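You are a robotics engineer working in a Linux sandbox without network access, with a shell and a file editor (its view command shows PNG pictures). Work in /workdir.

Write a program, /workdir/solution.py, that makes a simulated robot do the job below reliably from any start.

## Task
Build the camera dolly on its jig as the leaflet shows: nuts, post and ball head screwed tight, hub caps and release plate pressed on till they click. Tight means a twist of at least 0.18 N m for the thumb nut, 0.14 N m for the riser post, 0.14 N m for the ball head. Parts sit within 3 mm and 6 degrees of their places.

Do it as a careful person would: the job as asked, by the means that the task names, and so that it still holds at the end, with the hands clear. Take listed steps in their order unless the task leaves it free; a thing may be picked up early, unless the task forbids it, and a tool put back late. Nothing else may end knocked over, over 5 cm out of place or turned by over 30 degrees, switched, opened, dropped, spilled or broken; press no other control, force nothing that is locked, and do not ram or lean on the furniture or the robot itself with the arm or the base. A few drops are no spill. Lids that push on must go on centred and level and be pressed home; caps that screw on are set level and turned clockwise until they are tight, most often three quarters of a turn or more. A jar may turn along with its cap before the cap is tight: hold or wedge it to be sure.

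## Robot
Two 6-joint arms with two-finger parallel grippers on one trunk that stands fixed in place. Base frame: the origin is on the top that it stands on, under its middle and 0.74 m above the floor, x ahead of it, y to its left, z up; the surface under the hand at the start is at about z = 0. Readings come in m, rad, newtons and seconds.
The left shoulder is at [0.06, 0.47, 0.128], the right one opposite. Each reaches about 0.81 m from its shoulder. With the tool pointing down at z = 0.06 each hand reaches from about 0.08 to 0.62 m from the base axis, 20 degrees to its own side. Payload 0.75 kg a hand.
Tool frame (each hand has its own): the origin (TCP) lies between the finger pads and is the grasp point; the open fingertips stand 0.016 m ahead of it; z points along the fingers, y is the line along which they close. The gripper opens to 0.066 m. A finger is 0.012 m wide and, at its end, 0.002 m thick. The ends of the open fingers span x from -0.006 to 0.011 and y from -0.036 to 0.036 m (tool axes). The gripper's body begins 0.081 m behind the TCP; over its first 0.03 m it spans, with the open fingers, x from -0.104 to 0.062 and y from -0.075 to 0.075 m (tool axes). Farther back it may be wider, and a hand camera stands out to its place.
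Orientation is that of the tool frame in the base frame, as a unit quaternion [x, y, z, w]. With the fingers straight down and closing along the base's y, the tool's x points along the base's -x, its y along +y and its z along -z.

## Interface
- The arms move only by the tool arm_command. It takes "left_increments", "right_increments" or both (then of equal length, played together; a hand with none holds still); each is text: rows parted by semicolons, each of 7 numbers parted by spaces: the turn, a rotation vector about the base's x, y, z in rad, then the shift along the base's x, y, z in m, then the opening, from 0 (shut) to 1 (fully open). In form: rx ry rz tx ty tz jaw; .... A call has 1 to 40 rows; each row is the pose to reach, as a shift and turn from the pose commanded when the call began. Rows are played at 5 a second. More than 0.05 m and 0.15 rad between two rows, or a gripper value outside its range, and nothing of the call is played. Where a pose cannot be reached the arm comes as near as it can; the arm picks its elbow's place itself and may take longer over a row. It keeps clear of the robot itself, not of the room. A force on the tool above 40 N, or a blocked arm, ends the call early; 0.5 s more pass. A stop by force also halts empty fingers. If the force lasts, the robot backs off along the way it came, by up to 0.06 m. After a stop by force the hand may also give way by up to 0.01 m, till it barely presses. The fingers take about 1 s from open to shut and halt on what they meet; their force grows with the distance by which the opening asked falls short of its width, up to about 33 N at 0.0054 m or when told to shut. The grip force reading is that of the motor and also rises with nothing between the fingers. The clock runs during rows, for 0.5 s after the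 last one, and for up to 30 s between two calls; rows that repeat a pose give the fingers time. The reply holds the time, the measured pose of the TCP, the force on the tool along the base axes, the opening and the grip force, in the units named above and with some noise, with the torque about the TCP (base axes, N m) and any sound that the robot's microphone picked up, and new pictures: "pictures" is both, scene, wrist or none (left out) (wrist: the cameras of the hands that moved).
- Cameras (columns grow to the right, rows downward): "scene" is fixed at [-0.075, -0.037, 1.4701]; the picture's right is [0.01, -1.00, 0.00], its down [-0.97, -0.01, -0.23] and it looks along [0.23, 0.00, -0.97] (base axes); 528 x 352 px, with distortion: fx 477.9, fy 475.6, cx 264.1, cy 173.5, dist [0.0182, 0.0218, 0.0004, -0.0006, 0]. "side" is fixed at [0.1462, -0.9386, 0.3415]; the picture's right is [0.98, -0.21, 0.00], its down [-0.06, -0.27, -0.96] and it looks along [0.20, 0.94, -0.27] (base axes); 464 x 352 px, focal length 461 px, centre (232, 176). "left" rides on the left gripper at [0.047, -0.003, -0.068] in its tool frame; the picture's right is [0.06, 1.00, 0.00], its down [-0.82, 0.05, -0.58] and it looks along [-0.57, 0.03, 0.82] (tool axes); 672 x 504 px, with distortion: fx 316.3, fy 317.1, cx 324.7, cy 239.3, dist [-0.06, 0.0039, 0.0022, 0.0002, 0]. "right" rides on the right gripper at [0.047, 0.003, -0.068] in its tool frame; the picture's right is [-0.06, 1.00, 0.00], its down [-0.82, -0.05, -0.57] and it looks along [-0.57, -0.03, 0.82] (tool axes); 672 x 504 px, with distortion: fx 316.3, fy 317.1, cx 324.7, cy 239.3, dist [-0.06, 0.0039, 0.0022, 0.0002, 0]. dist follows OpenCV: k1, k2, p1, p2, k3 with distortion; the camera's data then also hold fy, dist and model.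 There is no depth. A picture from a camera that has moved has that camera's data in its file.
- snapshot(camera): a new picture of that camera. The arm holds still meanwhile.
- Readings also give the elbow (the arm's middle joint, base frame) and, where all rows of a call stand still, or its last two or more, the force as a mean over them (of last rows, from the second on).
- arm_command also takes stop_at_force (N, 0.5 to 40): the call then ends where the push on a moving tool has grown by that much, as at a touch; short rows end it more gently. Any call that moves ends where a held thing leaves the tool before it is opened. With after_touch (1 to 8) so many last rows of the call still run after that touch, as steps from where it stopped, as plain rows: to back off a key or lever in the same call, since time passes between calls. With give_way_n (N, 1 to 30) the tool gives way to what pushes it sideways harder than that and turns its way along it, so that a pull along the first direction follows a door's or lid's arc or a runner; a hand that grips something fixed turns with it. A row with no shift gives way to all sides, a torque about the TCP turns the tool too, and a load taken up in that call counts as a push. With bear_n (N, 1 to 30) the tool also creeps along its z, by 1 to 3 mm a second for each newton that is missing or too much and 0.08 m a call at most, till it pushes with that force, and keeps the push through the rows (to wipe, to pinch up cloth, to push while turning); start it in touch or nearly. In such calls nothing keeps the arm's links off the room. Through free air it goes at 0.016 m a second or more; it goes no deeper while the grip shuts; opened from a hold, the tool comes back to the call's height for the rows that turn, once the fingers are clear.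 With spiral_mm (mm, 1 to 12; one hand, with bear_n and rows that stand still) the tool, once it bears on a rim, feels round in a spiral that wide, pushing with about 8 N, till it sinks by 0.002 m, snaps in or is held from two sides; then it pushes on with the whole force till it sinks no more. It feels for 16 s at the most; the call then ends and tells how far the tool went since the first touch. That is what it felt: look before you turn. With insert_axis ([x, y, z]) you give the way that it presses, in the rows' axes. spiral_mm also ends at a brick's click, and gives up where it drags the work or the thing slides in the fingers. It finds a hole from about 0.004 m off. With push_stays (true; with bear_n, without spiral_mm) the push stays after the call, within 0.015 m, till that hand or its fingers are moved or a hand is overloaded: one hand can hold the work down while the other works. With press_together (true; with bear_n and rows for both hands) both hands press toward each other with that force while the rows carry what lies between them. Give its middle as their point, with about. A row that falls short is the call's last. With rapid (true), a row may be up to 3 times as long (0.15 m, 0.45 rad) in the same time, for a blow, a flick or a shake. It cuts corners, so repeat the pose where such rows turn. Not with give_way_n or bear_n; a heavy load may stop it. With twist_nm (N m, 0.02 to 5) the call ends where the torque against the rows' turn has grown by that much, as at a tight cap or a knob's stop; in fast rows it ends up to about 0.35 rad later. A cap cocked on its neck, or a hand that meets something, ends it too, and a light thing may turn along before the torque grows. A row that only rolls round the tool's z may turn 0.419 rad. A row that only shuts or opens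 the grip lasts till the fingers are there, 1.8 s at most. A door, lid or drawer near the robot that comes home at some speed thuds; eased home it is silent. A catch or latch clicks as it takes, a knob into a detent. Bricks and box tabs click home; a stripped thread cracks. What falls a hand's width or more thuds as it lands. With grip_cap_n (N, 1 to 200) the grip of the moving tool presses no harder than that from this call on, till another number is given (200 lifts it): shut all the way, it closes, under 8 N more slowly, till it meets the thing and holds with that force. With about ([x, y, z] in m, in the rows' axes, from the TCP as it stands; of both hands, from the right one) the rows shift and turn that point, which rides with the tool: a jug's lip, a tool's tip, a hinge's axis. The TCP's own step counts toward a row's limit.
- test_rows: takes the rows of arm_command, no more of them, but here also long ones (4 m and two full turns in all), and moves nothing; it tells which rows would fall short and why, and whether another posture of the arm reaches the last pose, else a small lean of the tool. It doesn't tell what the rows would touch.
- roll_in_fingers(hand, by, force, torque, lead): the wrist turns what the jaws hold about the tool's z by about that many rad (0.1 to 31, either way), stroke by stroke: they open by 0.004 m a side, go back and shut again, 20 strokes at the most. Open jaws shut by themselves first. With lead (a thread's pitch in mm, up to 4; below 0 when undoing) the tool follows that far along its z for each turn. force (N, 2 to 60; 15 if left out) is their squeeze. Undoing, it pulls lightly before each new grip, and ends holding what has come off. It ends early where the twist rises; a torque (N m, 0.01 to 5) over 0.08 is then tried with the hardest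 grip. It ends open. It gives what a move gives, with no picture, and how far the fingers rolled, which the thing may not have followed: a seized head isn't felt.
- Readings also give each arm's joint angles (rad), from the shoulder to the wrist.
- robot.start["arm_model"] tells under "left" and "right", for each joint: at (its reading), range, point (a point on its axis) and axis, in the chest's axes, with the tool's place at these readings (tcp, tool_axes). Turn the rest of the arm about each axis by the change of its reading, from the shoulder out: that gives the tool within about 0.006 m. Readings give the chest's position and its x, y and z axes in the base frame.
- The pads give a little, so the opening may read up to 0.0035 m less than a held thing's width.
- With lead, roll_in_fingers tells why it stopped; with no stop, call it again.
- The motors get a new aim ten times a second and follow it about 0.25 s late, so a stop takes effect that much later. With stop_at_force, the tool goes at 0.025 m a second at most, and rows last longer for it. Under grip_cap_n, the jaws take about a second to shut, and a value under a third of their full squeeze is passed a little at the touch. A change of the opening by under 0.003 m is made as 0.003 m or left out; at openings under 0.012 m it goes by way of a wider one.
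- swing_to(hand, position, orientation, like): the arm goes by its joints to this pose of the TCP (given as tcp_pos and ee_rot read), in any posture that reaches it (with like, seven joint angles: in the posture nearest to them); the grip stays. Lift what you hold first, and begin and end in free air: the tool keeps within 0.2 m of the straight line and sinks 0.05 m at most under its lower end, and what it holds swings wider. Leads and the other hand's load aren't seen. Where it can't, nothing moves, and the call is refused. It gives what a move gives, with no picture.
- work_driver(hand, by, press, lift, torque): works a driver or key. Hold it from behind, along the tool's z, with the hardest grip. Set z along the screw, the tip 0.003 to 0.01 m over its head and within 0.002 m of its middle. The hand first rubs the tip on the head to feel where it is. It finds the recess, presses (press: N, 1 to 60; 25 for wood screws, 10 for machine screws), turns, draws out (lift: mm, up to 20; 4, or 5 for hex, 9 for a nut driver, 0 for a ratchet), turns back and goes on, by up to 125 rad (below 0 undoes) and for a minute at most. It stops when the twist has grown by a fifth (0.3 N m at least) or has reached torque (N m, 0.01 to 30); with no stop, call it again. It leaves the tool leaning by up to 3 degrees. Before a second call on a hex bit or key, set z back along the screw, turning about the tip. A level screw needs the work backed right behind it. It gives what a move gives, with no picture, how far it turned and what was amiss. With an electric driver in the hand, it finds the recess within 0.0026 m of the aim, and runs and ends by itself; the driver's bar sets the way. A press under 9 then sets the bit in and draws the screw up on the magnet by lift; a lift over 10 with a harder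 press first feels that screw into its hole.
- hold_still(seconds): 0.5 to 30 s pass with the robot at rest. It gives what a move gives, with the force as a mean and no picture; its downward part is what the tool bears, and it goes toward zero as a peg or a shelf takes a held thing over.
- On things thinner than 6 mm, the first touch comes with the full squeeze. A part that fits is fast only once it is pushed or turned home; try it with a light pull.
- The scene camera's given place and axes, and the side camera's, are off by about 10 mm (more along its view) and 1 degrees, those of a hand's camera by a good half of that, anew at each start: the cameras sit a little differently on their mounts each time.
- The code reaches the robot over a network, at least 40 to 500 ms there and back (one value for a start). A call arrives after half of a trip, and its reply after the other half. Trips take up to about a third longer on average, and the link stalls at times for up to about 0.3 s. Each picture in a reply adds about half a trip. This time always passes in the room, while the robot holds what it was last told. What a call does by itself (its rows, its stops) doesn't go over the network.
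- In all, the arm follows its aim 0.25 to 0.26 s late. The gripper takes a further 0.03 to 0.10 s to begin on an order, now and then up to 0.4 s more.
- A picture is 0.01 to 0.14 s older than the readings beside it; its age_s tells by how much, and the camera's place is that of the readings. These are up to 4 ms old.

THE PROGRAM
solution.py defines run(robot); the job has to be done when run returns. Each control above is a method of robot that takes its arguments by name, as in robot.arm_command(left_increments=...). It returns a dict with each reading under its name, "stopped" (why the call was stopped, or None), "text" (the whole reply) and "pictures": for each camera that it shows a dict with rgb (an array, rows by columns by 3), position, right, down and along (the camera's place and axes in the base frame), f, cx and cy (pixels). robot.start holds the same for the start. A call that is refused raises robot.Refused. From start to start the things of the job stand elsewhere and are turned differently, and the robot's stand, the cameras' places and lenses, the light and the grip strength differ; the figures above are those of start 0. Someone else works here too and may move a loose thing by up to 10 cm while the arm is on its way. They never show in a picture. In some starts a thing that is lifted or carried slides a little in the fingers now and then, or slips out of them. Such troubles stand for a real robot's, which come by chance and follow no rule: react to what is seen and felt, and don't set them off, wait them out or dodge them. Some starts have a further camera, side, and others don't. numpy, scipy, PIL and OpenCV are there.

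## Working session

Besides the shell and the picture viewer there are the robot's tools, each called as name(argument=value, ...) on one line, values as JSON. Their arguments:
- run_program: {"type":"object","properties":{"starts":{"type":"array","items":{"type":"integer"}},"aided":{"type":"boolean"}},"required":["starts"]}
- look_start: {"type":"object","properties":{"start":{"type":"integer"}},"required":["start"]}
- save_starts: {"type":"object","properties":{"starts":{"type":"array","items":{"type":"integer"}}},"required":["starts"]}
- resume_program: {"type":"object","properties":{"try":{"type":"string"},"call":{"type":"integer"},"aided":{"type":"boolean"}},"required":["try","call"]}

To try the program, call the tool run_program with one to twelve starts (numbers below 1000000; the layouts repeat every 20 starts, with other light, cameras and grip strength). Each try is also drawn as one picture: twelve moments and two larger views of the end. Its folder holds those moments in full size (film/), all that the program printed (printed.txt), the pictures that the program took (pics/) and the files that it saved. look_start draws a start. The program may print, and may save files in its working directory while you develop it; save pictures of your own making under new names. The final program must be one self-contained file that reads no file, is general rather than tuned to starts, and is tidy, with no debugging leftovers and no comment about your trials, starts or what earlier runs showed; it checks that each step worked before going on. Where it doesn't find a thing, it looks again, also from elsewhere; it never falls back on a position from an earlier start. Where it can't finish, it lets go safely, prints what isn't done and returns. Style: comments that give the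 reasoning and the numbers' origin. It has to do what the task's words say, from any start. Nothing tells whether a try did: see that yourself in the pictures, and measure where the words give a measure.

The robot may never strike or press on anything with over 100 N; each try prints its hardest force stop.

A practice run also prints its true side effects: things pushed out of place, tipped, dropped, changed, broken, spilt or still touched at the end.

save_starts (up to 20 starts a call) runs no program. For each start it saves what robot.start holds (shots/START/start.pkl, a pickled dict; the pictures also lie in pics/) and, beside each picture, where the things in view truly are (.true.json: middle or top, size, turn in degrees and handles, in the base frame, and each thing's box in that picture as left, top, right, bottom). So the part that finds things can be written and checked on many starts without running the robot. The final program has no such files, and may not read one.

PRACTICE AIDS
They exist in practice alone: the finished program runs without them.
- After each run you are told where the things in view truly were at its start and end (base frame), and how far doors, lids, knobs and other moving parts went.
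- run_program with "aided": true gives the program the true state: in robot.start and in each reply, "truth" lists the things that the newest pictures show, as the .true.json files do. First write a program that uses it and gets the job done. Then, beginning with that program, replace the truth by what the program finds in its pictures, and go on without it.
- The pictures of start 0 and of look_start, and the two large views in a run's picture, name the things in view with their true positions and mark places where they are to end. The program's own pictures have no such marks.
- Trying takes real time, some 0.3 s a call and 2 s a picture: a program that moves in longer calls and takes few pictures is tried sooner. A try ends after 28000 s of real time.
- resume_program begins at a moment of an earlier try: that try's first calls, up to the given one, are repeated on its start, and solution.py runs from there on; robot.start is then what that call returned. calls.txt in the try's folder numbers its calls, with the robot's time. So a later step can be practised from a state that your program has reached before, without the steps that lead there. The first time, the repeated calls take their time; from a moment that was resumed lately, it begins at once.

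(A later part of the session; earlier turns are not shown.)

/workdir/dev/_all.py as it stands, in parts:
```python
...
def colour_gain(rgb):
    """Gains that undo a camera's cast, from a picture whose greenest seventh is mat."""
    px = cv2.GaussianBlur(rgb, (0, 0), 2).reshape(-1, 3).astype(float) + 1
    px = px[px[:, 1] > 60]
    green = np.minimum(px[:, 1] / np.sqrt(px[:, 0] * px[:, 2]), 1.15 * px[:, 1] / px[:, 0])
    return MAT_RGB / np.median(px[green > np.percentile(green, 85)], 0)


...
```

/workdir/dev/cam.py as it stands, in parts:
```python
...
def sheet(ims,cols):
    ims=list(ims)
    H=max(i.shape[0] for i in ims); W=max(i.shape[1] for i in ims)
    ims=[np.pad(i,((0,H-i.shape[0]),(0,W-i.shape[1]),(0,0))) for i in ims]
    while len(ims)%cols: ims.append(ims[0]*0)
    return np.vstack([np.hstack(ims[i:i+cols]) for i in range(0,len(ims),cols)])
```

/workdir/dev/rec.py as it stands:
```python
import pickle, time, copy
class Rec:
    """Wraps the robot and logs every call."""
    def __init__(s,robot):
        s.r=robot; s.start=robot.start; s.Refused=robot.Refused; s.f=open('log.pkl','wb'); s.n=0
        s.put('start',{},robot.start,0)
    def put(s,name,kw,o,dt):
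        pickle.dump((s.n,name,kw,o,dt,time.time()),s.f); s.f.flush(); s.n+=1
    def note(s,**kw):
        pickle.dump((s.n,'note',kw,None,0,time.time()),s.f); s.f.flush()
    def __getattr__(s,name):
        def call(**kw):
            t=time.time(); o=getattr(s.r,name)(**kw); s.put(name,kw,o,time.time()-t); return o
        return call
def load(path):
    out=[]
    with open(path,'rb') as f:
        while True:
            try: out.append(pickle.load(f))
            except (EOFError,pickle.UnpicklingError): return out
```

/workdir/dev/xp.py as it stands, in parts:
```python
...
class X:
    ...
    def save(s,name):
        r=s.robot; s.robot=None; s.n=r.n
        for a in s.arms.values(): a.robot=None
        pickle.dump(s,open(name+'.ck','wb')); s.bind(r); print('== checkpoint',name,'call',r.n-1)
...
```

```bash
cd /workdir; cat src/c_shape.py src/d_fit.py
```

```text
# ---------------------------------------------------------------------------------------------
# Shapes, as unions of convex solids. Sizes are in mm, measured with the hand cameras.
# ---------------------------------------------------------------------------------------------

def block(*spans):
    """A box's corners; a span is (from, to) or a width about the middle."""
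    return np.array(list(itertools.product(*[s if np.ndim(s) else (-s / 2, s / 2)
                                             for s in spans]))) * MM


def rod(*rings, axis=2, at=(0, 0, 0)):
    """A turned solid's corners, from rings of (diameter, place along the axis)."""
    a = np.arange(24) * np.pi / 12
    points = [np.c_[d / 2 * np.cos(a), d / 2 * np.sin(a), np.full(24, z)] for d, z in rings]
    return (np.roll(np.concatenate(points), axis - 2, 1) + at) * MM


class Shape:
    """marks are outlines drawn on its faces (holes, pads), each with that face's normal."""

    def __init__(self, *solids, marks=(), spacing=1.6 * MM):
        self.solids, self.corners, self.faces = solids, np.concatenate(solids), []
        edges = [(a, b, n, n) for ring, n in marks for a, b in zip(ring, np.roll(ring, 1, 0))]
        for points in solids:
            hull = ConvexHull(points)
            self.faces.append(np.unique(hull.equations.round(7), axis=0))
            for i, j in np.argwhere(hull.neighbors > np.arange(hull.nsimplex)[:, None]):
                n, m = hull.equations[[i, hull.neighbors[i, j]], :3]
                if n @ m < 0.9999:
                    edges.append((*points[np.delete(hull.simplices[i], j)], n, m))
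        samples = []
        for a, b, n, m in edges:
            count = int(norm(b - a) / spacing) + 1
            samples += [(a + (b - a) * (k + 0.5) / count, (b - a) / count, n, m)
                        for k in range(count)]
        # Points along the edges, the stretch that each stands for, and the faces that meet there.
        self.points, self.stretch, self.n, self.m = np.array(samples).transpose(1, 0, 2)
        cosine = (self.n * self.m).sum(1)
        self.sharp = (cosine < 0.87) | (cosine > 0.99999)
        self.low, self.high = self.corners.min(0), self.corners.max(0)
        self.middle = (self.low + self.high) / 2
        self.radius = np.linalg.norm(self.corners - self.middle, axis=1).max()

    def distance(self, points):
        """How far points lie outside, at least."""
        return np.min([(points @ f[:, :3].T + f[:, 3]).max(-1) for f in self.faces], 0)

    def hides(self, points, eye):
        hidden = np.zeros(len(points), bool)
        for f in self.faces:
            a, b = points @ f[:, :3].T + f[:, 3] + 1e-4, f[:, :3] @ eye + f[:, 3] + 1e-4
            t = a / (a - b + 1e-15)
            hidden |= (np.where(a > b, t, 0).max(1, initial=0)
                       < np.where(a > b, 1, t).min(1, initial=1))
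        return hidden

    def contour(self, eye):
        """Which edge points show from there, and for those on an outline the way out of it."""
        ray = eye - self.points
        one, other = (ray * self.n).sum(1) > 0, (ray * self.m).sum(1) > 0
        i = np.flatnonzero((one != other) | (one & self.sharp))
        i = i[~self.hides(self.points[i], eye)]
        return i, (self.n + self.m)[i] * (one != other)[i, None]


# A part's z axis points back along the way that it goes on, from the face that leads.
AXLE = Shape(block(70, 22, (0, 16)),
             *[rod((8, 35 * s), (8, 66.3 * s), (6, 67.3 * s), axis=0, at=(0, 0, 8))
               for s in (1, -1)], marks=[(rod((7, 16)), EZ), (rod((7, 0)), -EZ)])
NUT = Shape(rod((26, 4), (28, 5), (28, 13), (26, 14)), rod((15, 0), (15, 4)),
            marks=[(rod((6.6, 14)), EZ), (rod((6.6, 0)), -EZ)])
WHEEL = Shape(rod((46, 0), (52, 3), (52, 19), (46, 22)),
              marks=[(rod((d, z)), n) for d in (8.2, 22) for z, n in ((0, -EZ), (22, EZ))])
CAP = Shape(rod((16.3, 0), (16.3, 14), (12.5, 16)), marks=[(rod((8, 0)), -EZ)])
POST = Shape(rod((24.8, 0), (24.8, 36)), rod((9.5, 36), (9.5, 44)), marks=[(rod((9.5, 0)), -EZ)])
HEAD = Shape(rod((34.2, 0), (34.2, 33), (26, 36)), rod((23, 36), (17, 40), (10, 42.5)),
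             rod((10, 42), (10, 46.7)), block(46.7, 43.4, (46.7, 52.5)),
             *[block(32, (17.8 * s, 21.2 * s), (52.5, 56.5)) for s in (1, -1)],
             *[block((20.8 * s, 23.3 * s), 15, (52.5, 55.3)) for s in (1, -1)],
             marks=[(rod((9.5, 0)), -EZ)])
PLATE = Shape(block(40, 34, (0, 9)), rod((6.4, 9), (6.4, 14.3)),
              marks=[(block(34, (6 * s, 14 * s), (9, 9))[[0, 2, 6, 4]], EZ) for s in (1, -1)])

# The deck and its jig, in the mat's frame.
STUD_X, CHANNEL_Z, DECK_Z = 68 * MM, 41.5 * MM, 44.5 * MM
DECK = Shape(block(170, 64, (33.5, 41.5)), block(112, 64, (41.5, 44.5)),
             *[block((80 * s, 85 * s), 64, (41.5, 44.5)) for s in (1, -1)],
             *[rod((6, 41.5), (6, 68), (4, 69), at=(68 * s, 0, 0)) for s in (1, -1)],
             rod((9.5, 44.5), (9.5, 53)))
JIG = Shape(block(184, 49, (11, 33.5)),
            *[block(64, (32.7 * s, 38.5 * s), (11, 40.5)) for s in (1, -1)],
            *[block((85.7 * s, 92 * s), 40, (33.5, 40.5)) for s in (1, -1)])


def finger(side):
    """A shut finger in the tool's frame. Only its end is pad; behind that it falls back."""
    def solid(*sections):
        return np.concatenate([block(x, (y[0] * side, y[1] * side), (z, z))
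                               for z, x, y in sections])
    return Shape(solid((16, (-3, 9), (0, 2)), (0, (-8.5, 12.5), (1.5, 9.5)),
                       (-22, (-16, 17), (3.5, 20)), (-55, (-27, 22), (6, 30))),
                 solid((-26, (10, 20), (5, 21)), (-40, (10, 30), (5, 29)),
                       (-75, (-22, 24), (5, 31))), spacing=3 * MM)


FINGERS = {1: finger(1), -1: finger(-1)}
# The fingers' rail, the hand's camera, the housing on the other side, and the wrist.
HAND = Shape(block((-24, 22), 152, (-97, -72)), block((20, 62), 34, (-95, -68)),
             block((-106, -35), 56, (-136, -94)), block((-36, 26), 70, (-200, -97)),
             spacing=7 * MM)


# ---------------------------------------------------------------------------------------------
# Fitting a shape to pictures
# ---------------------------------------------------------------------------------------------

def in_sight(view, points, blockers=()):
    """Which points lie in the picture, clear of the fingers and of the (shape, pose) given."""
    pixels = view.project(points)
    seen = np.all((pixels > 3) & (pixels < np.array(view.rgb.shape[1::-1]) - 4), axis=1)
    fingers = [(FINGERS[s], view.tool @ pose(p=EY * s * (view.width / 2 - 0.2 * MM)))
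               for s in (1, -1)]
    for shape, T in [*fingers, *blockers]:
        back = inv(T)
        seen[seen] = ~shape.hides(carry(back, points[seen]), carry(back, view.T[:3, 3]))
    return seen


def edge_pull(view, shape, tint, T, reach, blockers):
    """For each edge point in sight: how many pixels away the likeliest edge in the picture lies,
    that distance's slope by the pose, the edge's strength (0 to 1) and the point's weight."""
    i, outward = shape.contour(carry(inv(T), view.T[:3, 3]))
    P = carry(T, shape.points[i])
    seen = in_sight(view, P, blockers)
    if seen.sum() < 4:
        return np.zeros(0), np.zeros((0, 6)), np.zeros(0), np.zeros(0)
    i, outward, P = i[seen], outward[seen] @ T[:3, :3].T, P[seen]
    at = view.project(P)
    slope = (view.project(P[:, None] + 1e-4 * np.eye(3)) - at[:, None]) * 1e4
    along = np.einsum('ij,ijk->ik', shape.stretch[i] @ T[:3, :3].T, slope)
    length = np.linalg.norm(along, axis=1)
    n = along[:, ::-1] * [-1, 1] / (length[:, None] + 1e-9)
    slope = np.einsum('ijk,ik->ij', slope, n)
    flip = np.where((slope * outward).sum(1) < 0, -1, 1)[:, None]
    n, slope = n * flip, slope * flip
    s = np.arange(-2 * reach - 4, 2 * reach + 5) / 2
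    xy = (at[:, None] + n[:, None] * s[:, None]).astype(np.float32)
    line = cv2.remap(view.smooth, xy[..., 0], xy[..., 1], cv2.INTER_LINEAR,
                     borderMode=cv2.BORDER_REPLICATE).astype(np.float32) + 12
    change = line[:, 2:] - line[:, :-2]
    change = 2 * change - change.mean(2, keepdims=True)     # hue counts double: shadows lack it
    g = np.linalg.norm(change, axis=2) / line.mean((1, 2))[:, None]
    before, g, after = g[:, 2:-4], g[:, 3:-3], g[:, 4:-2]
    strength = g ** 2 / (g ** 2 + 0.12 ** 2) * ((g >= before) & (g > after))
    own = tint(line - 12)
    inner, outer = own[:, :-8], own[:, 8:]
    strength *= 0.2 + 0.8 * np.where(outward.any(1)[:, None], inner, np.maximum(inner, outer))
    best = np.arange(len(i)), (strength * np.exp(-(s[4:-4] / (0.7 * reach)) ** 2)).argmax(1)
    crest = (after - before)[best] / (np.abs(2 * g - before - after)[best] + 1e-6)
    return (s[4:-4][best[1]] + 0.25 * np.clip(crest, -1, 1),
            np.c_[slope, np.cross(P - T[:3, 3], slope)], strength[best], np.minimum(length / 4, 1))


def fit(shape, tint, T, views, spread, reaches=(8, 6, 4, 3, 2, 2), blockers=()):
    """The pose near T (its covariance is spread) at which the shape's edges lie on those in the
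    pictures, the share of them that do, and how much edge was in sight."""
    start, prior = T, np.linalg.inv(spread)
    for reach in reaches:
        pulls = [edge_pull(view, shape, tint, T, reach, blockers) for view in views]
        r, J, strength, weight = (np.concatenate(x) for x in zip(*pulls))
        w = weight * strength / (1 + (r / (0.4 * reach)) ** 2) / (0.4 * reach) ** 2
        T = nudged(T, np.linalg.solve(J.T @ (J * w[:, None]) + prior,
                                      J.T @ (w * r) + prior @ gap(start, T)))
    return T, weight @ (strength * np.exp(-r ** 2 / 2)) / (weight.sum() + 1e-6), weight.sum()
```

```bash
cd /workdir; cat src/e_arm.py dev/lib.py dev/xp.py dev/os.sh
```

```text
# ---------------------------------------------------------------------------------------------
# An arm: kinematics, self-calibration and motion
# ---------------------------------------------------------------------------------------------

class Trouble(Exception):
    """A step didn't work out."""


OPEN = 66 * MM
# The camera's nominal place on the tool, as given for the left hand; the right is its mirror.
CAMERA_AXES = np.array([[0.0595, -0.8167, -0.574], [0.9982, 0.0487, 0.0345], [0, -0.575, 0.818]])
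CAMERA_AT = np.array([47, -3, -68.4]) * MM
# Each motor stops short of its aim by its friction, and sags under its load (rad per N m).
# Measured on moves through free air; the shoulder's friction grows with its load.
FRICTION = np.array([4, 8, 11, 3, 5, 6]) * 1e-3
FRICTION_PER_LOAD = np.array([0, 2, 0, 0, 0, 0]) * 1e-3
SAG = np.array([0, 3.7, 2.2, 18, 18, 0]) * 1e-3
# What calibration finds, with its spread beforehand: six joint offsets, six joints' give under
# load, the camera's shift and turn on the tool, and the base's shift and turn on the mat.
CALIBRATION_SPREAD = np.r_[[0.012] * 3, [0.04] * 3, 1e-4, 1e-3, 2e-3, 6e-3, 6e-3, 3e-3,
                           [5 * MM] * 3, [0.4 * DEG] * 3, 0.06, 0.06, 1 * MM, 2e-3, 2e-3, 0.05]
MODEL_ERROR = np.r_[[0.35 * MM] * 3, [0.08 * DEG] * 3]      # what the calibrated model leaves


class Arm:
    """Joint angles q are those that the motors read; tool(q) is where the tool truly is."""

    def __init__(self, robot, name):
        self.robot, self.name = robot, name
        self.side = 1 if name == 'left' else -1
        model, joints = robot.start['arm_model'][name], [0, 1, 3, 4, 5, 6]
        points = np.array(model['point'])
        self.shoulder = points[1] + robot.start['chest position']
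        self.upper, self.fore = norm(points[3] - points[1]), norm(points[5] - points[3])
        self.hand = norm(model['tcp'] - points[5])
        reach = points[3] - points[1]
        self.crook = np.arctan2(norm(reach[:2]), reach[2]) - model['at'][1]
        self.sense = np.array([-self.side, 1, 1, -self.side, 1, -self.side])
        self.limits = np.array(model['range'])[joints]
        mirror = np.diag([1, self.side, 1])
        u, _, vt = np.linalg.svd(mirror @ CAMERA_AXES @ np.diag([self.side, 1, 1]))
        self.nominal_camera = pose(u @ vt, mirror @ CAMERA_AT)
        self.gain = colour_gain(robot.start['pictures'][name]['rgb'])
        # Until the mat has been seen, take it to lie under the hands' starting height.
        self.first_guess = np.zeros(24)
        self.first_guess[18] = -robot.start[name + '_tcp_pos'][0]
        self.set_calibration(self.first_guess)
        self.cov = np.diag(CALIBRATION_SPREAD ** 2)
        self.sightings = []
        self.jaw = OPEN
        self.held = None
        self.take(robot.start)
        self.aim = self.q.copy()
        self.heading = np.zeros(6)

    # -- kinematics ---------------------------------------------------------------------------

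    def chain(self, q):
        """The tool's pose in the base frame, and each joint's point and axis."""
        a = q * self.sense
        R0 = rot(EZ * a[0])
        elbow = self.shoulder + R0 @ rot(EY * (a[1] + self.crook))[:, 2] * self.upper
        R2 = R0 @ rot(EY * (a[1] + a[2]))
        wrist = elbow + R2[:, 2] * self.fore
        R3 = R2 @ rot(EZ * a[3])
        R5 = R3 @ rot(EY * a[4]) @ rot(EZ * a[5])
        points = np.array([self.shoulder, self.shoulder, elbow, wrist, wrist, wrist])
        hinges = np.array([EZ, R0[:, 1], R0[:, 1], R2[:, 2], R3[:, 1], R5[:, 2]])
        return pose(R5, wrist + R5[:, 2] * self.hand), points, hinges * self.sense[:, None]

    def unchain(self, T):
        """The joint angles (elbow up, wrist bent down) of a pose in the base frame, or None."""
        W = T[:3, 3] - T[:3, 2] * self.hand - self.shoulder
        c = (W @ W - self.upper ** 2 - self.fore ** 2) / (2 * self.upper * self.fore)
        if abs(c) > 1:
            return None
        bend = np.arccos(c)
        lean = (np.arctan2(norm(W[:2]), W[2])
                - np.arctan2(self.fore * np.sin(bend), self.upper + self.fore * c))
        swing = np.arctan2(W[1], W[0])
        M = (rot(EZ * swing) @ rot(EY * (lean + bend))).T @ T[:3, :3]
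        return self.sense * [swing, lean - self.crook, bend + self.crook,
                             np.arctan2(M[1, 2], M[0, 2]), np.arccos(np.clip(M[2, 2], -1, 1)),
                             np.arctan2(M[2, 1], -M[2, 0])]

    def load(self, q):
        """The joints' torques from the arm's own weight, taken as three lumps of 7 to 8 N."""
        T, points, hinges = self.chain(q)
        lumps = np.array([points[1:3].mean(0), points[2:4].mean(0), carry(T, [-0.01, 0, -0.11])])
        weights = np.array([7.8, 6.9, 7.8]) * (np.arange(6)[:, None] < [2, 4, 6])
        lever = weights @ lumps - weights.sum(1)[:, None] * points
        return hinges[:, 1] * lever[:, 0] - hinges[:, 0] * lever[:, 1]

    def set_calibration(self, x):
        self.calibration = x
        self.offsets, self.give = x[:6], x[6:12]
        self.camera = nudged(self.nominal_camera, x[12:18])
        self.base = nudged(np.eye(4), x[18:])

    def tool(self, q=None):
        q = self.q if q is None else q
        return self.base @ self.chain(q + self.offsets + self.give * self.load(q))[0]

    def solve(self, T, margin=0.04):
        """The readings at which the tool truly has that pose, or None if out of range."""
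        q = self.unchain(inv(self.base) @ T)
        if q is None:
            return None
        q = q - self.offsets
        q = q - self.give * self.load(q)
        ok = np.all((q > self.limits[:, 0] + margin) & (q < self.limits[:, 1] - margin))
        # The friction's allowance must not carry the elbow's aim past straight.
        return q if ok and q[2] > self.crook + 0.05 else None

    # -- calibration --------------------------------------------------------------------------

    def camera_model(self, q):
        """The camera's pose at these readings and its slope by the calibration values."""
        load = self.load(q)
        T, points, hinges = self.chain(q + self.offsets + self.give * load)
        T, points, hinges = self.base @ T, carry(self.base, points), hinges @ self.base[:3, :3].T
        C = T @ self.camera
        J = np.zeros((6, 24))
        J[:, :6] = np.r_[np.cross(hinges, C[:3, 3] - points).T, hinges.T]
        J[:, 6:12] = J[:, :6] * load
        J[:3, 12:15] = J[3:, 15:18] = T[:3, :3]
        J[:, 18:] = np.eye(6)
        J[:3, 21:] = -skew(C[:3, 3] - self.base[:3, 3])
        return C, J

    def calibrate(self):
        for _ in range(3 if len(self.sightings) < 8 else 1):
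            H = np.diag(CALIBRATION_SPREAD ** -2)
            b = H @ (self.first_guess - self.calibration)
            for q, seen, weight in self.sightings:
                C, J = self.camera_model(q)
                H, b = H + J.T @ weight @ J, b + J.T @ weight @ gap(seen, C)
            self.cov = np.linalg.inv(H)
            self.set_calibration(self.calibration + self.cov @ b)

    def locate(self, picture, free):
        """A picture taken at the latest readings, as a View in the mat's frame. Taken with the
        arm free of contact, it also adds to the calibration."""
        view = View(picture, self.gain)
        expected, J = self.camera_model(self.q)
        cov = J @ self.cov @ J.T + np.diag((MODEL_ERROR * (1.5 if free else 6)) ** 2)
        view.T, view.on_grid, lines = expected, False, view.grid_points()
        unsure = np.any(np.sqrt(cov.diagonal()) > np.repeat([3 * MM, 0.7 * DEG], 3))
        if lines is not None and (not unsure or len(lines[0]) > 500):
            clear = not unsure or (view.lock_on_grid(*lines[:2])
                                   and view.pick_cell(*lines, expected, cov))
            info = view.fit_grid(*lines[:2], cov) if clear else None
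            miss = gap(view.T, expected)
            view.on_grid = info is not None and miss @ np.linalg.solve(cov, miss) < 60
            if not view.on_grid:
                view.T = expected
            elif free and np.linalg.eigvalsh(info * np.outer(MODEL_ERROR, MODEL_ERROR))[0] > 0.1:
                weight = np.linalg.inv(np.linalg.inv(info) + np.diag(MODEL_ERROR ** 2))
                self.sightings.append((self.q, view.T, weight))
                self.calibrate()
        view.arm, view.width, view.tool = self, self.width, view.T @ inv(self.camera)
        return view

    # -- readings and motion ------------------------------------------------------------------

    def take(self, reply):
        """Notes a reply's readings. The angles come in steps of 1.5 mrad and the TCP to 0.1 mm,
        so the TCP sharpens them."""
        get = lambda what: reply[f'{self.name}_{what}']
        q = np.delete(get('joint angles'), 2)
        T, points, hinges = self.chain(q)
        J = np.cross(hinges, T[:3, 3] - points).T
        self.q = q + J.T @ np.linalg.solve(J @ J.T + 0.015 * np.eye(3), get('tcp_pos') - T[:3, 3])
        self.width, self.force = get('gripper_width'), np.array(get('contact_force'))
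        self.reply = reply

    def view(self, free=True):
        """The picture that came with the last reply, or else a new one."""
        if self.name not in (self.reply.get('pictures') or {}):
            self.play([self.aim], pictures='wrist')
        return self.locate(self.reply['pictures'].pop(self.name), free)

    def aim_for(self, q, heading):
        """The motors' aim that brings them to q while they turn the ways given (-1 to 1)."""
        load = self.load(q)
        return q - SAG * load + heading * (FRICTION + FRICTION_PER_LOAD * np.abs(load))

    def play(self, aims, jaws=None, **options):
        """Sends the motors through these aims, a row each. Returns why they stopped, if so."""
        jaws = np.broadcast_to(self.jaw if jaws is None else jaws, len(aims))
        for first in range(0, len(aims), 40):
            start, rows = self.chain(self.aim)[0], []
            for aim, jaw in zip(aims[first:first + 40], jaws[first:first + 40]):
                step = gap(self.chain(aim)[0], start)
                rows.append(' '.join('%.6f' % v for v in (*step[3:], *step[:3], jaw / OPEN)))
            self.take(self.robot.arm_command(**{self.name + '_increments': ';'.join(rows)},
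                                             **options))
            self.aim, self.jaw = aim, jaw
            if self.reply['stopped'] or 'out of reach' in self.reply['text']:
                self.resync()
                return self.reply['stopped'] or 'out of reach'
        return None

    def swing(self, aim):
        """Sets the motors' aim outright, which rows (being increments) cannot."""
        T = self.chain(aim)[0]
        self.take(self.robot.swing_to(
            hand=self.name, position=T[:3, 3].tolist(), like=np.insert(aim, 2, 0).tolist(),
            orientation=Rotation.from_matrix(T[:3, :3]).as_quat().tolist()))
        self.aim = aim

    def resync(self):
        self.swing(self.aim_for(self.q, 0))

    def aims_along(self, path):
        """Aims for a path of readings, with each motor led by its friction."""
        steps = np.diff([self.q, *path], axis=0)
        return [self.aim_for(q, np.clip(step / 1.5e-3, -1, 1)) for q, step in zip(path, steps)]

    def follow(self, path, jaws=None, rest=0, **options):
        aims, rows, last = self.aims_along(path), [], self.aim
        for aim in aims:
            step = gap(self.chain(aim)[0], self.chain(last)[0])
            n = int(max(norm(step[:3]) / 0.046, norm(step[3:]) / 0.14)) + 1
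            rows += [last + (aim - last) * k / n for k in range(1, n + 1)]
            last = aim
        return self.play(rows + [last] * rest, jaws, **options)

    def joint_path(self, start, end):
        n = int(np.max(np.abs(end - start) / [0.07, 0.07, 0.09, 0.13, 0.13, 0.13])) + 1
        return [start + (end - start) * k / n for k in range(1, n + 1)]

    def line(self, start, end, step=0.03):
        """Readings along the straight line between two poses of the tool, or None."""
        way = gap(end, start)
        n = int(max(norm(way[:3]) / step, norm(way[3:]) / (4 * step))) + 1
        path = [self.solve(nudged(start, way * k / n)) for k in range(1, n + 1)]
        if any(q is None for q in path) or np.abs(np.diff(path, axis=0)).max(initial=0) > 0.6:
            return None
        return path
import glob
exec(compile(''.join(open(f).read() for f in sorted(glob.glob('/workdir/src/[a-y]_*.py'))),'/workdir/dev/_all.py','exec'))
open('/workdir/dev/_all.py','w').write(''.join(open(f).read() for f in sorted(glob.glob('/workdir/src/[a-y]_*.py'))))
import pickle, time
from rec import Rec, load
from cam import save, sheet
np.set_printoptions(precision=2,suppress=True,linewidth=200,floatmode='fixed')
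class Fake:
    def __init__(s,start): s.start=start
def replay(path, final=True):
    """views of a log, located with the calibration"""
    log=load(path); st=log[0][3]
    arms={h:Arm(Fake(st),h) for h in ('left','right')}; views=[]
    for n,name,kw,o,dt,tm in log:
        if name=='note':
            if views: views[-1].notes.update(kw)
            continue
        if o is None or 'left_tcp_pos' not in o: continue
        for h,a in arms.items():
            a.take(o)
        for h,a in arms.items():
            if h in (o.get('pictures') or {}):
                v=a.locate(o['pictures'][h],True); v.n=n; v.notes={}; v.q=a.q; v.truth=o.get('truth'); v.qs={k:b.q for k,b in arms.items()}; v.widths={k:b.width for k,b in arms.items()}; views.append(v)
    if final:
        for v in views:
            exp=v.arm.camera_model(v.q)[0]; v.miss=gap(v.T,exp)
            v.T=exp; L=v.grid_points()
            if L is not None and v.on_grid: v.fit_grid(*L[:2],np.diag(MODEL_ERROR**2))
            v.tool=v.T@inv(v.arm.camera)
    return arms,views
def overlay(v,items,p=None,half=0.05,px=500,gamma=0.6,label=''):
    if p is None: im=v.rgb.copy(); k=1; M=np.eye(3)[:2]
    else:
        p=np.array(p,float); c=v.project(p); d=norm(p-v.T[:3,3]); r=half/d*v.f; k=px/2/r
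        M=np.array([[k,0,px/2-c[0]*k],[0,k,px/2-c[1]*k]])
        im=cv2.warpAffine(v.rgb,M,(px,px),flags=cv2.INTER_CUBIC)
    im=(255*(im/255.)**gamma).astype(np.uint8)
    for sh,T in items:
        P=carry(T,sh.points[sh.contour(carry(inv(T),v.T[:3,3]))[0]]); P=P[in_sight(v,P)]
        for u in v.project(P)*k+M[:,2]:
            if np.abs(u).max()<5000: cv2.circle(im,(int(u[0]*16),int(u[1]*16)),12,(0,255,255),-1,cv2.LINE_AA,4)
    cv2.putText(im,str(label),(5,22),0,0.6,(255,255,0),2); return im
def keep(name,im): cv2.imwrite(name+'.png',np.ascontiguousarray(im[...,::-1]))
from lib import *
import os,re
anyt=lambda c: np.ones(c.shape[:-1],np.float32)
class X:
    """experiment state"""
    def __init__(s,robot):
        s.robot=robot; s.arms={h:Arm(robot,h) for h in ('left','right')}; s.k=0
        deck=[t for t in robot.start['truth'] if t['name']=='dolly deck'][0]['centre']; s.org=np.array([deck[0],deck[1],0])
        for a in s.arms.values(): a.view(); a.resync()
        s.L,s.R=s.arms['left'],s.arms['right']; s.G={}
    def save(s,name):
        r=s.robot; s.robot=None; s.n=r.n
        for a in s.arms.values(): a.robot=None
        pickle.dump(s,open(name+'.ck','wb')); s.bind(r); print('== checkpoint',name,'call',r.n-1)
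    def bind(s,r):
        s.robot=r
        for a in s.arms.values(): a.robot=r
    @staticmethod
    def load(path,robot):
        s=pickle.load(open(path,'rb')); robot.n=s.n; s.bind(robot); return s
    def say(s,a,tag,T=None,text=False):
        o=a.reply; t=o['text']; extra=[l for l in t.split('\n') if not re.match(r'(left_|right_|t:|chest|truth)',l)]
        print('%s t=%.0f'%(tag,o['t']),'' if T is None else gap(a.tool(),T)*1e3,'F',a.force,'M',np.array(o[a.name+'_moment']),'w %.1f g %.0f'%(a.width*1e3,o[a.name+'_finger_force']),o['stopped'] or '',' | '.join(extra)[:600] if text else '')
    def truth(s,a,name,near):
        c=[t for t in a.reply.get('truth',[]) if name in t['name']]
        if c:
            t=min(c,key=lambda t:norm(t['centre']-s.org-near)); print('   truth',name,(t['centre']-s.org)*1e3,'yaw',t['yaw'],'tilt',t['tilt'])
    def go(s,a,T,pic=False,z=0.13):
        now=a.tool(); path=[]; last=a.q
        for W in ([shifted(now,EZ*(z-now[2,3]))] if now[2,3]<z-0.01 else [])+([shifted(T,EZ*(z-T[2,3]))] if T[2,3]<z-0.01 else [])+[T]:
            w=a.solve(W)
            if w is None: print('no ik',W[:3,3]); continue
            path+=a.joint_path(last,w); last=w
        r=a.follow(path,pictures='wrist' if pic else 'none')
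        if r: print('stopped',r)
        return a.view() if pic else None
    def to(s,a,T,step=0.02,**kw):
        return a.follow(a.line(a.tool(),T,step),**kw)
    def settle(s,a,T,tol=0.5*MM,n=3,pic=False):
        errs=[]
        for k in range(n+1):
            e=gap(a.tool(),T); errs.append('%.1f'%(norm(e[:3])*1e3))
            if norm(e[:3])<tol or k==n: break
            q=a.solve(T); a.play([a.aim_for(q,np.clip((q-a.q)/1.5e-3,-1,1))]*2)
        print('   settle',errs,e*1e3)
    def look(s,a,p,yaw,off,tilt,ztcp):
        R=rot(EZ*yaw*DEG)@rot(-EY*tilt*DEG)@DOWN
        d=R@np.array([-np.sin(off*DEG),0,np.cos(off*DEG)]); cz=ztcp+(R@a.camera[:3,3])[2]
        c=np.array(p)+d*(cz-p[2])/d[2]
        return s.go(a,pose(R,c-R@a.camera[:3,3]),True)
    def park(s,a): s.go(a,pose(DOWN,[-0.05,a.side*0.3,0.16]))
    def shot(s,v,items,p,label,half=0.06):
        s.k+=1; keep('o%02d'%s.k,overlay(v,items,p,half,400,label=label))
    def refine(s,v,shape,T,label,sig=(3,3,3,5,5,5)):
        T2,sc,n=fit(shape,anyt,T,[v],np.diag(np.r_[np.array(sig[:3])*MM,np.array(sig[3:])*DEG]**2))
        print('   fit',label,gap(T2,T)*1e3,'score %.2f n %.0f'%(sc,n),v.on_grid); s.shot(v,[(shape,T2)],carry(T2,shape.middle),label,max(0.03,shape.radius*1.3)); return T2
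    def pick(s,a,shape,T,G,opening,label,back=0.045,grip=200):
        a.jaw=OPEN; W=T@G; v=s.go(a,W@pose(p=-EZ*back),True)
        T=s.refine(v,shape,T,label,(3,3,.3,1,1,5)); W=T@G
        a.jaw=opening; s.to(a,W,0.012); s.settle(a,W)
        a.jaw=0; a.play([a.aim],grip_cap_n=grip); s.say(a,'gripped',W,True); held=inv(a.tool())@T
        s.to(a,shifted(a.tool(),EZ*0.04),pictures='wrist'); v=a.view()
        s.G[a.name]=inv(v.tool)@s.refine(v,shape,v.tool@held,label+' held'); print('   held',s.G[a.name][:3,3]*1e3); s.say(a,'lifted')
    def base_dir(s,a,d): return (a.chain(a.q)[0][:3,:3]@a.tool()[:3,:3].T@d).tolist()
    def roll(s,a,by,rate=0.41,**kw):
        n=int(abs(by)/rate)+1; e=np.eye(6)[5]*a.sense[5]
        return a.play([a.aim+e*by*k/n for k in range(1,n+1)],**kw)
    def rollpos(s,a): return a.q[5]*a.sense[5]
#!/bin/bash
# sheet of the overlays of a run
cd /workdir/dev && python - "$@" <<'PY'
import sys,glob,cv2
from cam import save,sheet
fs=sorted(glob.glob('/workdir/runs/%s*/o*.*g'%sys.argv[1])); a=int(sys.argv[2]) if len(sys.argv)>2 else 0; b=int(sys.argv[3]) if len(sys.argv)>3 else 99
print(len(fs)); save('a',sheet([cv2.imread(f)[...,::-1] for f in fs[a:b]],min(5,len(fs[a:b]))))
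PY
```

View /workdir/start0/pics/000_scene.png

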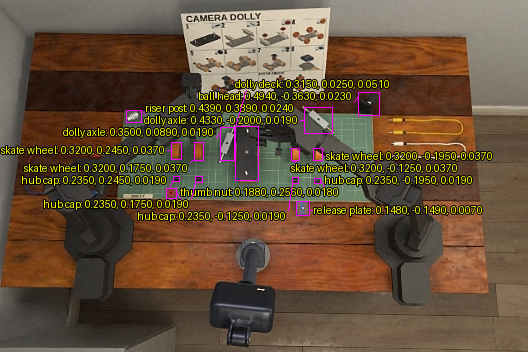

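```bash
cd /workdir; cat dev/rec.py dev/cam.py; cat solution.py; ls runs runs/011_start0 runs/008_start0; python - <<'E'
import pickle
s=pickle.load(open('shots/0/start.pkl','rb'))
print(s.keys()); print(s['text'][:1500] if 'text' in s else '')
import json
for t in json.load(open('shots/0/pics/000_scene.true.json'))['things'] if isinstance(json.load(open('shots/0/pics/000_scene.true.json')),dict) else json.load(open('shots/0/pics/000_scene.true.json')): print(t)
E
```

```text
import pickle, time, copy
class Rec:
    """Wraps the robot and logs every call."""
    def __init__(s,robot):
        s.r=robot; s.start=robot.start; s.Refused=robot.Refused; s.f=open('log.pkl','wb'); s.n=0
        s.put('start',{},robot.start,0)
    def put(s,name,kw,o,dt):
        pickle.dump((s.n,name,kw,o,dt,time.time()),s.f); s.f.flush(); s.n+=1
    def note(s,**kw):
        pickle.dump((s.n,'note',kw,None,0,time.time()),s.f); s.f.flush()
    def __getattr__(s,name):
        def call(**kw):
            t=time.time(); o=getattr(s.r,name)(**kw); s.put(name,kw,o,time.time()-t); return o
        return call
def load(path):
    out=[]
    with open(path,'rb') as f:
        while True:
            try: out.append(pickle.load(f))
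            except (EOFError,pickle.UnpicklingError): return out
import numpy as np, cv2
from kin import *
class View:
    def __init__(s,p):
        s.rgb=p['rgb']; s.K=np.array([[p['f'],0,p['cx']],[0,p.get('fy',p['f']),p['cy']],[0,0,1.]]); s.dist=np.array(p.get('dist',[0]*5),float)
        R=np.array([p['right'],p['down'],p['along']]).T; u,_,vt=np.linalg.svd(R)
        s.T0=pose(u@vt,p['position']); s.T=s.T0.copy()
    def pix(s,Pc):
        x=Pc[...,0]/Pc[...,2]; y=Pc[...,1]/Pc[...,2]; r2=x*x+y*y; k1,k2,p1,p2,k3=s.dist
        g=1+r2*(k1+r2*(k2+r2*k3))
        return np.stack([s.K[0,0]*(x*g+2*p1*x*y+p2*(r2+2*x*x))+s.K[0,2], s.K[1,1]*(y*g+p1*(r2+2*y*y)+2*p2*x*y)+s.K[1,2]],-1)
    def project(s,P,T=None):
        T=s.T if T is None else T
        return s.pix((np.asarray(P,float)-T[:3,3])@T[:3,:3])
    def rays(s,uv):
        xy=cv2.undistortPointsIter(np.asarray(uv,np.float64).reshape(-1,1,2),s.K,s.dist,None,None,(3,20,1e-8)).reshape(-1,2)
        return np.c_[xy,np.ones(len(xy))]
    def on_plane(s,uv,z,T=None):
        T=s.T if T is None else T
        d=s.rays(uv)@T[:3,:3].T
        return T[:3,3]+d*((z-T[2,3])/d[:,2])[:,None]
    def rectify(s,x0,x1,y0,y1,z,res=0.0005):
        X,Y=np.meshgrid(np.arange(x1,x0,-res),np.arange(y1,y0,-res),indexing='ij')
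        P=np.stack([X,Y,X*0+z],-1); Pc=(P-s.T[:3,3])@s.T[:3,:3]
        uv=s.pix(Pc).astype(np.float32); uv[(Pc[...,2]<0.01)|(np.hypot(Pc[...,0],Pc[...,1])>1.7*Pc[...,2])]=-10
        return cv2.remap(s.rgb,uv[...,0],uv[...,1],cv2.INTER_LINEAR)
def save(name,im): cv2.imwrite('/workdir/v/'+name+'.png',np.ascontiguousarray(im[...,::-1]) if im.ndim==3 else im)
def sheet(ims,cols):
    ims=list(ims)
    H=max(i.shape[0] for i in ims); W=max(i.shape[1] for i in ims)
    ims=[np.pad(i,((0,H-i.shape[0]),(0,W-i.shape[1]),(0,0))) for i in ims]
    while len(ims)%cols: ims.append(ims[0]*0)
    return np.vstack([np.hstack(ims[i:i+cols]) for i in range(0,len(ims),cols)])
import sys; sys.path.insert(0,'/workdir/dev')
from xp import *
def snd(o): return [l for l in o['text'].split('\n') if not l.startswith(('left','right','t:','chest','truth'))]
def run(robot):
    robot=Rec(robot); x=X.load('/workdir/runs/009_start0/snug.ck',robot); L,R=x.L,x.R
    L.play([L.aim],grip_cap_n=200); x.roll(L,0.1); x.say(L,'tight'); L.jaw=0.042; L.play([L.aim_for(L.q,0)]); x.park(L)
    # wheel: z axis points outward (-y)
    Rw=axes(-EY,EZ); T=pose(Rw,[0.005,-0.139,0.037]); tl=25*DEG
    z=np.array([0,np.sin(tl),-np.cos(tl)]); Rt=axes(z,-EX); print(Rt[:,0]); W=pose(Rt,np.array([0.005,-0.15,0.037])-Rt@[0.003,0,0.008])
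    x.pick(R,WHEEL,T,inv(T)@W,OPEN,'wheel',back=0.055); G=x.G['right']
    v=R.view(); A=x.refine(v,AXLE,pose(rot(EZ*90*DEG),[-STUD_X,0,CHANNEL_Z]),'axle',(1,1,.3,.3,.3,1))
    def slide(shape,name,G,P,depths):
        now=lambda: gap(R.tool()@G,P)*1e3
        for d in depths:
            x.to(R,shifted(P,EY*d*MM)@inv(G),0.003); print(name,d,now(),R.force,R.width,R.reply['stopped'],snd(R.reply))
    P=pose(axes(-EY,(R.tool()@G)[:3,1]),[-STUD_X,-0.0673,0.0495])
    v=x.go(R,shifted(P,-EY*0.012)@inv(G),True); G=inv(v.tool)@x.refine(v,WHEEL,v.tool@G,'wheel near'); x.truth(R,'axle',P[:3,3])
    A=x.refine(v,AXLE,pose(rot(EZ*90*DEG),[-STUD_X,0,CHANNEL_Z]),'axle',(1,1,.3,.3,.3,1)); P[:3,3]=carry(A,[-0.0673,0,0.008]); print(P[:3,3]*1e3)
    x.save('wheel'); slide(WHEEL,'wheel',G,P,(-3,6,14,24,33,37))
    R.jaw=OPEN; R.play([R.aim_for(R.q,0)]); x.to(R,R.tool()@pose(p=-EZ*0.05),pictures='wrist'); x.truth(R,'wheel',P[:3,3]); x.truth(R,'deck',P[:3,3]); v=R.view()
    x.refine(v,WHEEL,shifted(P,EY*0.032),'wheel on')
    T=pose(Rw,[-0.08,-0.142,0.019]); tl=15*DEG
    z=np.array([0,np.sin(tl),-np.cos(tl)]); Rt=axes(z,EX); print(Rt[:,0]); W=pose(Rt,np.array([-0.08,-0.15,0.019])-Rt@[0.004,0,0.0125])
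    x.pick(R,CAP,T,inv(T)@W,0.026,'cap'); G=x.G['right']
    P=pose(axes(-EY,(R.tool()@G)[:3,1]),P[:3,3])
    v=x.go(R,shifted(P,-EY*0.012)@inv(G),True); G=inv(v.tool)@x.refine(v,CAP,v.tool@G,'cap near'); x.G['right']=G
    A=x.refine(v,AXLE,A,'axle',(1,1,.3,.3,.3,1)); P[:3,3]=carry(A,[-0.0673,0,0.008]); print(P[:3,3]*1e3); x.P=P
    x.save('cap'); slide(CAP,'cap',G,P,(-3,4,8,12,16,20,25,30))
    v=R.view(False); x.refine(v,CAP,v.tool@G,'cap on'); x.truth(R,'cap',P[:3,3]); x.truth(R,'deck',P[:3,3])
runs:
002_start2
003_start0
004_start0
004_start2
004_start5
005_start0
006_start0
007_start0
008_start0
009_start0
010_start0
011_start0

runs/008_start0:
calls.txt
film
film.png
log.pkl
nuton.ck
nutover.ck
o04.png
o05.png
o06.png
o07.png
pics
printed.txt
solution.py

runs/011_start0:
calls.txt
cap.ck
film
film.png
log.pkl
o14.png
o15.png
o16.png
o17.png
o18.png
o19.png
o20.png
o21.png
o22.png
o23.png
o24.png
pics
printed.txt
solution.py
wheel.ck
dict_keys(['stopped', 'text', 't', 'left_tcp_pos', 'left_ee_rot', 'left_contact_force', 'left_moment', 'left_gripper_width', 'left_finger_force', 'left_joint angles', 'left_elbow', 'right_tcp_pos', 'right_ee_rot', 'right_contact_force', 'right_moment', 'right_gripper_width', 'right_finger_force', 'right_joint angles', 'right_elbow', 'chest position', 'chest axes', 'pictures', 'arm_model'])
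t: 0.0
left_tcp_pos: [0.3179, 0.1568, 0.2447]
left_ee_rot: [-0.001, 1.0, 0.004, -0.004]
left_contact_force: [-0.2, -0.8, 0.7]
left_moment: [0.01, -0.02, 0.02]
left_gripper_width: 0.066
left_finger_force: 0.2
left_joint angles: [0.881, 0.173, 0.0, 1.295, 0.0, 1.688, 0.881]
left_elbow: [0.13, 0.385, 0.4131]
right_tcp_pos: [0.2816, -0.0706, 0.2715]
right_ee_rot: [-0.001, 1.0, -0.006, -0.003]
right_contact_force: [-0.2, 0.2, -0.1]
right_moment: [-0.01, 0.03, -0.01]
right_gripper_width: 0.066
right_finger_force: 0.1
right_joint angles: [1.065, 0.407, 0.0, 0.855, 0.0, 1.894, 1.063]
right_elbow: [0.144, -0.3178, 0.38]
chest position: [-0.0001, -0.0001, 0.128]
chest axes: [[1.0, 0.0004, 0.0], [-0.0004, 1.0, 0.0], [0.0, 0.0, 1.0]]
{'name': 'dolly axle', 'centre': [0.35, 0.089, 0.019], 'size': [0.117, 0.022, 0.016], 'yaw': 161.0, 'tilt': 0, 'foot_top_z': [0.011, 0.027], 'box': [220, 127, 234, 160]}
{'name': 'skate wheel', 'centre': [0.32, 0.175, 0.037], 'size': [0.052, 0.052, 0.022], 'yaw': 0.0, 'tilt': 90, 'foot_top_z': [0.011, 0.063], 'box': [194, 142, 203, 160]}
{'name': 'skate wheel', 'centre': [0.32, -0.125, 0.037], 'size': [0.052, 0.052, 0.022], 'yaw': 0.0, 'tilt': 90, 'foot_top_z': [0.011, 0.063], 'box': [291, 148, 299, 160]}
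{'name': 'dolly axle', 'centre': [0.433, -0.2, 0.019], 'size': [0.117, 0.022, 0.016], 'yaw': -132.0, 'tilt': 0, 'foot_top_z': [0.011, 0.027], 'box': [304, 107, 332, 133]}
{'name': 'skate wheel', 'centre': [0.32, 0.245, 0.037], 'size': [0.052, 0.052, 0.022], 'yaw': 0.0, 'tilt': 90, 'foot_top_z': [0.011, 0.063], 'box': [171, 142, 181, 159]}
{'name': 'skate wheel', 'centre': [0.32, -0.195, 0.037], 'size': [0.052, 0.052, 0.022], 'yaw': 0.0, 'tilt': 90, 'foot_top_z': [0.011, 0.063], 'box': [313, 148, 322, 160]}
{'name': 'thumb nut', 'centre': [0.188, 0.256, 0.018], 'size': [0.027, 0.027, 0.014], 'yaw': 120.0, 'tilt': 0, 'foot_top_z': [0.011, 0.025], 'box': [166, 188, 176, 198]}
{'name': 'hub cap', 'centre': [0.235, 0.175, 0.019], 'size': [0.016, 0.016, 0.016], 'yaw': 19.0, 'tilt': 90, 'foot_top_z': [0.011, 0.027], 'box': [195, 176, 202, 182]}
{'name': 'hub cap', 'centre': [0.235, -0.125, 0.019], 'size': [0.016, 0.016, 0.016], 'yaw': 19.0, 'tilt': 90, 'foot_top_z': [0.011, 0.027], 'box': [292, 177, 298, 183]}
{'name': 'thumb nut', 'centre': [0.291, -0.383, 0.012], 'size': [0.027, 0.027, 0.014], 'yaw': 86.0, 'tilt': 48, 'foot_top_z': [-0.003, 0.028]}
{'name': 'hub cap', 'centre': [0.235, 0.245, 0.019], 'size': [0.016, 0.016, 0.016], 'yaw': 19.0, 'tilt': 90, 'foot_top_z': [0.011, 0.027], 'box': [173, 176, 179, 181]}
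{'name': 'hub cap', 'centre': [0.235, -0.195, 0.019], 'size': [0.016, 0.016, 0.016], 'yaw': 19.0, 'tilt': 90, 'foot_top_z': [0.011, 0.027], 'box': [314, 178, 320, 183]}
{'name': 'riser post', 'centre': [0.439, 0.389, 0.024], 'size': [0.025, 0.025, 0.044], 'yaw': 122.0, 'tilt': 90, 'foot_top_z': [0.011, 0.036], 'box': [126, 110, 141, 122]}
{'name': 'ball head', 'centre': [0.494, -0.363, 0.023], 'size': [0.048, 0.044, 0.057], 'yaw': -126.0, 'tilt': 78, 'foot_top_z': [-0.01, 0.056], 'box': [358, 92, 379, 115]}
{'name': 'release plate', 'centre': [0.148, -0.149, 0.007], 'size': [0.04, 0.034, 0.014], 'yaw': 2.0, 'tilt': 0, 'foot_top_z': [0.0, 0.015], 'box': [296, 201, 309, 215]}
{'name': 'dolly deck', 'centre': [0.315, 0.025, 0.051], 'size': [0.064, 0.17, 0.036], 'yaw': -90.0, 'tilt': 0, 'foot_top_z': [0.033, 0.069], 'box': [235, 126, 258, 180]}
```

```bash
cd /workdir/dev; cat > c1.py <<'E'
from lib import *
import json
rows={}
for n in range(20):
    s=pickle.load(open(f'../shots/{n}/start.pkl','rb'))
    for h in ('left','right'):
        rgb=s['pictures'][h]['rgb']; g=colour_gain(rgb); im=np.clip(rgb*g,0,255).astype(np.uint8)
        J=json.load(open(f'../shots/{n}/pics/000_{h}.true.json')); J=J['things'] if isinstance(J,dict) else J
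        for t in J:
            if 'box' in t and t['name']!='dolly deck':
                l,tp,r,b=t['box']; c=((l+r)/2,(tp+b)/2); R=max(r-l,b-tp)*0.75+4
                if min(l,tp)<3 or r>668 or b>500: continue
                k=45/R; M=np.array([[k,0,45-c[0]*k],[0,k,45-c[1]*k]])
                cr=cv2.warpAffine(im,M,(90,90),flags=cv2.INTER_CUBIC); cv2.putText(cr,str(n),(2,10),0,0.35,(255,255,0),1)
                L=rows.setdefault(t['name'],{}); L.setdefault((n,h) if 'nut' in t['name'] else n,cr)
ims=[]
for k,L in rows.items():
    L=list(L.values())[:16]; print(k,len(L)); ims+=L+[L[0]*0]*(16-len(L))
save('a',sheet(ims,16))
E
python c1.py
```

```text
dolly axle 16
skate wheel 16
riser post 12
hub cap 9
thumb nut 16
ball head 16
release plate 4
```

View /workdir/v/a.png

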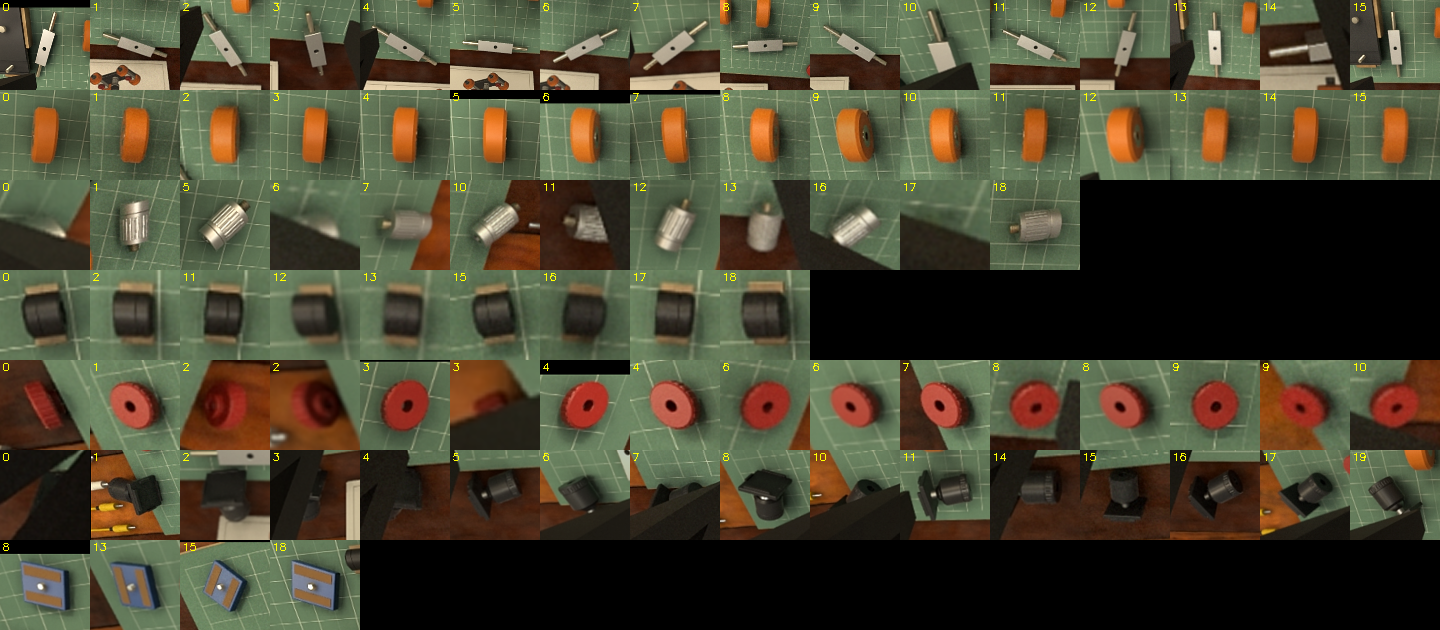

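```bash
cd /workdir/dev; cat > c2.py <<'E'
from lib import *
ims=[]
for n in range(20):
    s=pickle.load(open(f'../shots/{n}/start.pkl','rb'))
    im=s['pictures']['scene']['rgb'][0:240,70:450].copy(); cv2.putText(im,str(n),(2,14),0,0.5,(255,255,0),1); ims.append(im)
save('a',sheet(ims,4))
print(np.array(s['arm_model']['left']['range']).T, np.array(s['arm_model']['right']['range']).T)
E
python c2.py
```

```text
[[-3.05 -1.82  0.00  0.03 -3.05 -1.83 -3.05]
 [ 3.05  1.22  0.00  3.11  3.05  2.20  3.05]] [[-3.05 -1.82  0.00  0.03 -3.05 -1.83 -3.05]
 [ 3.05  1.22  0.00  3.11  3.05  2.20  3.05]]
```

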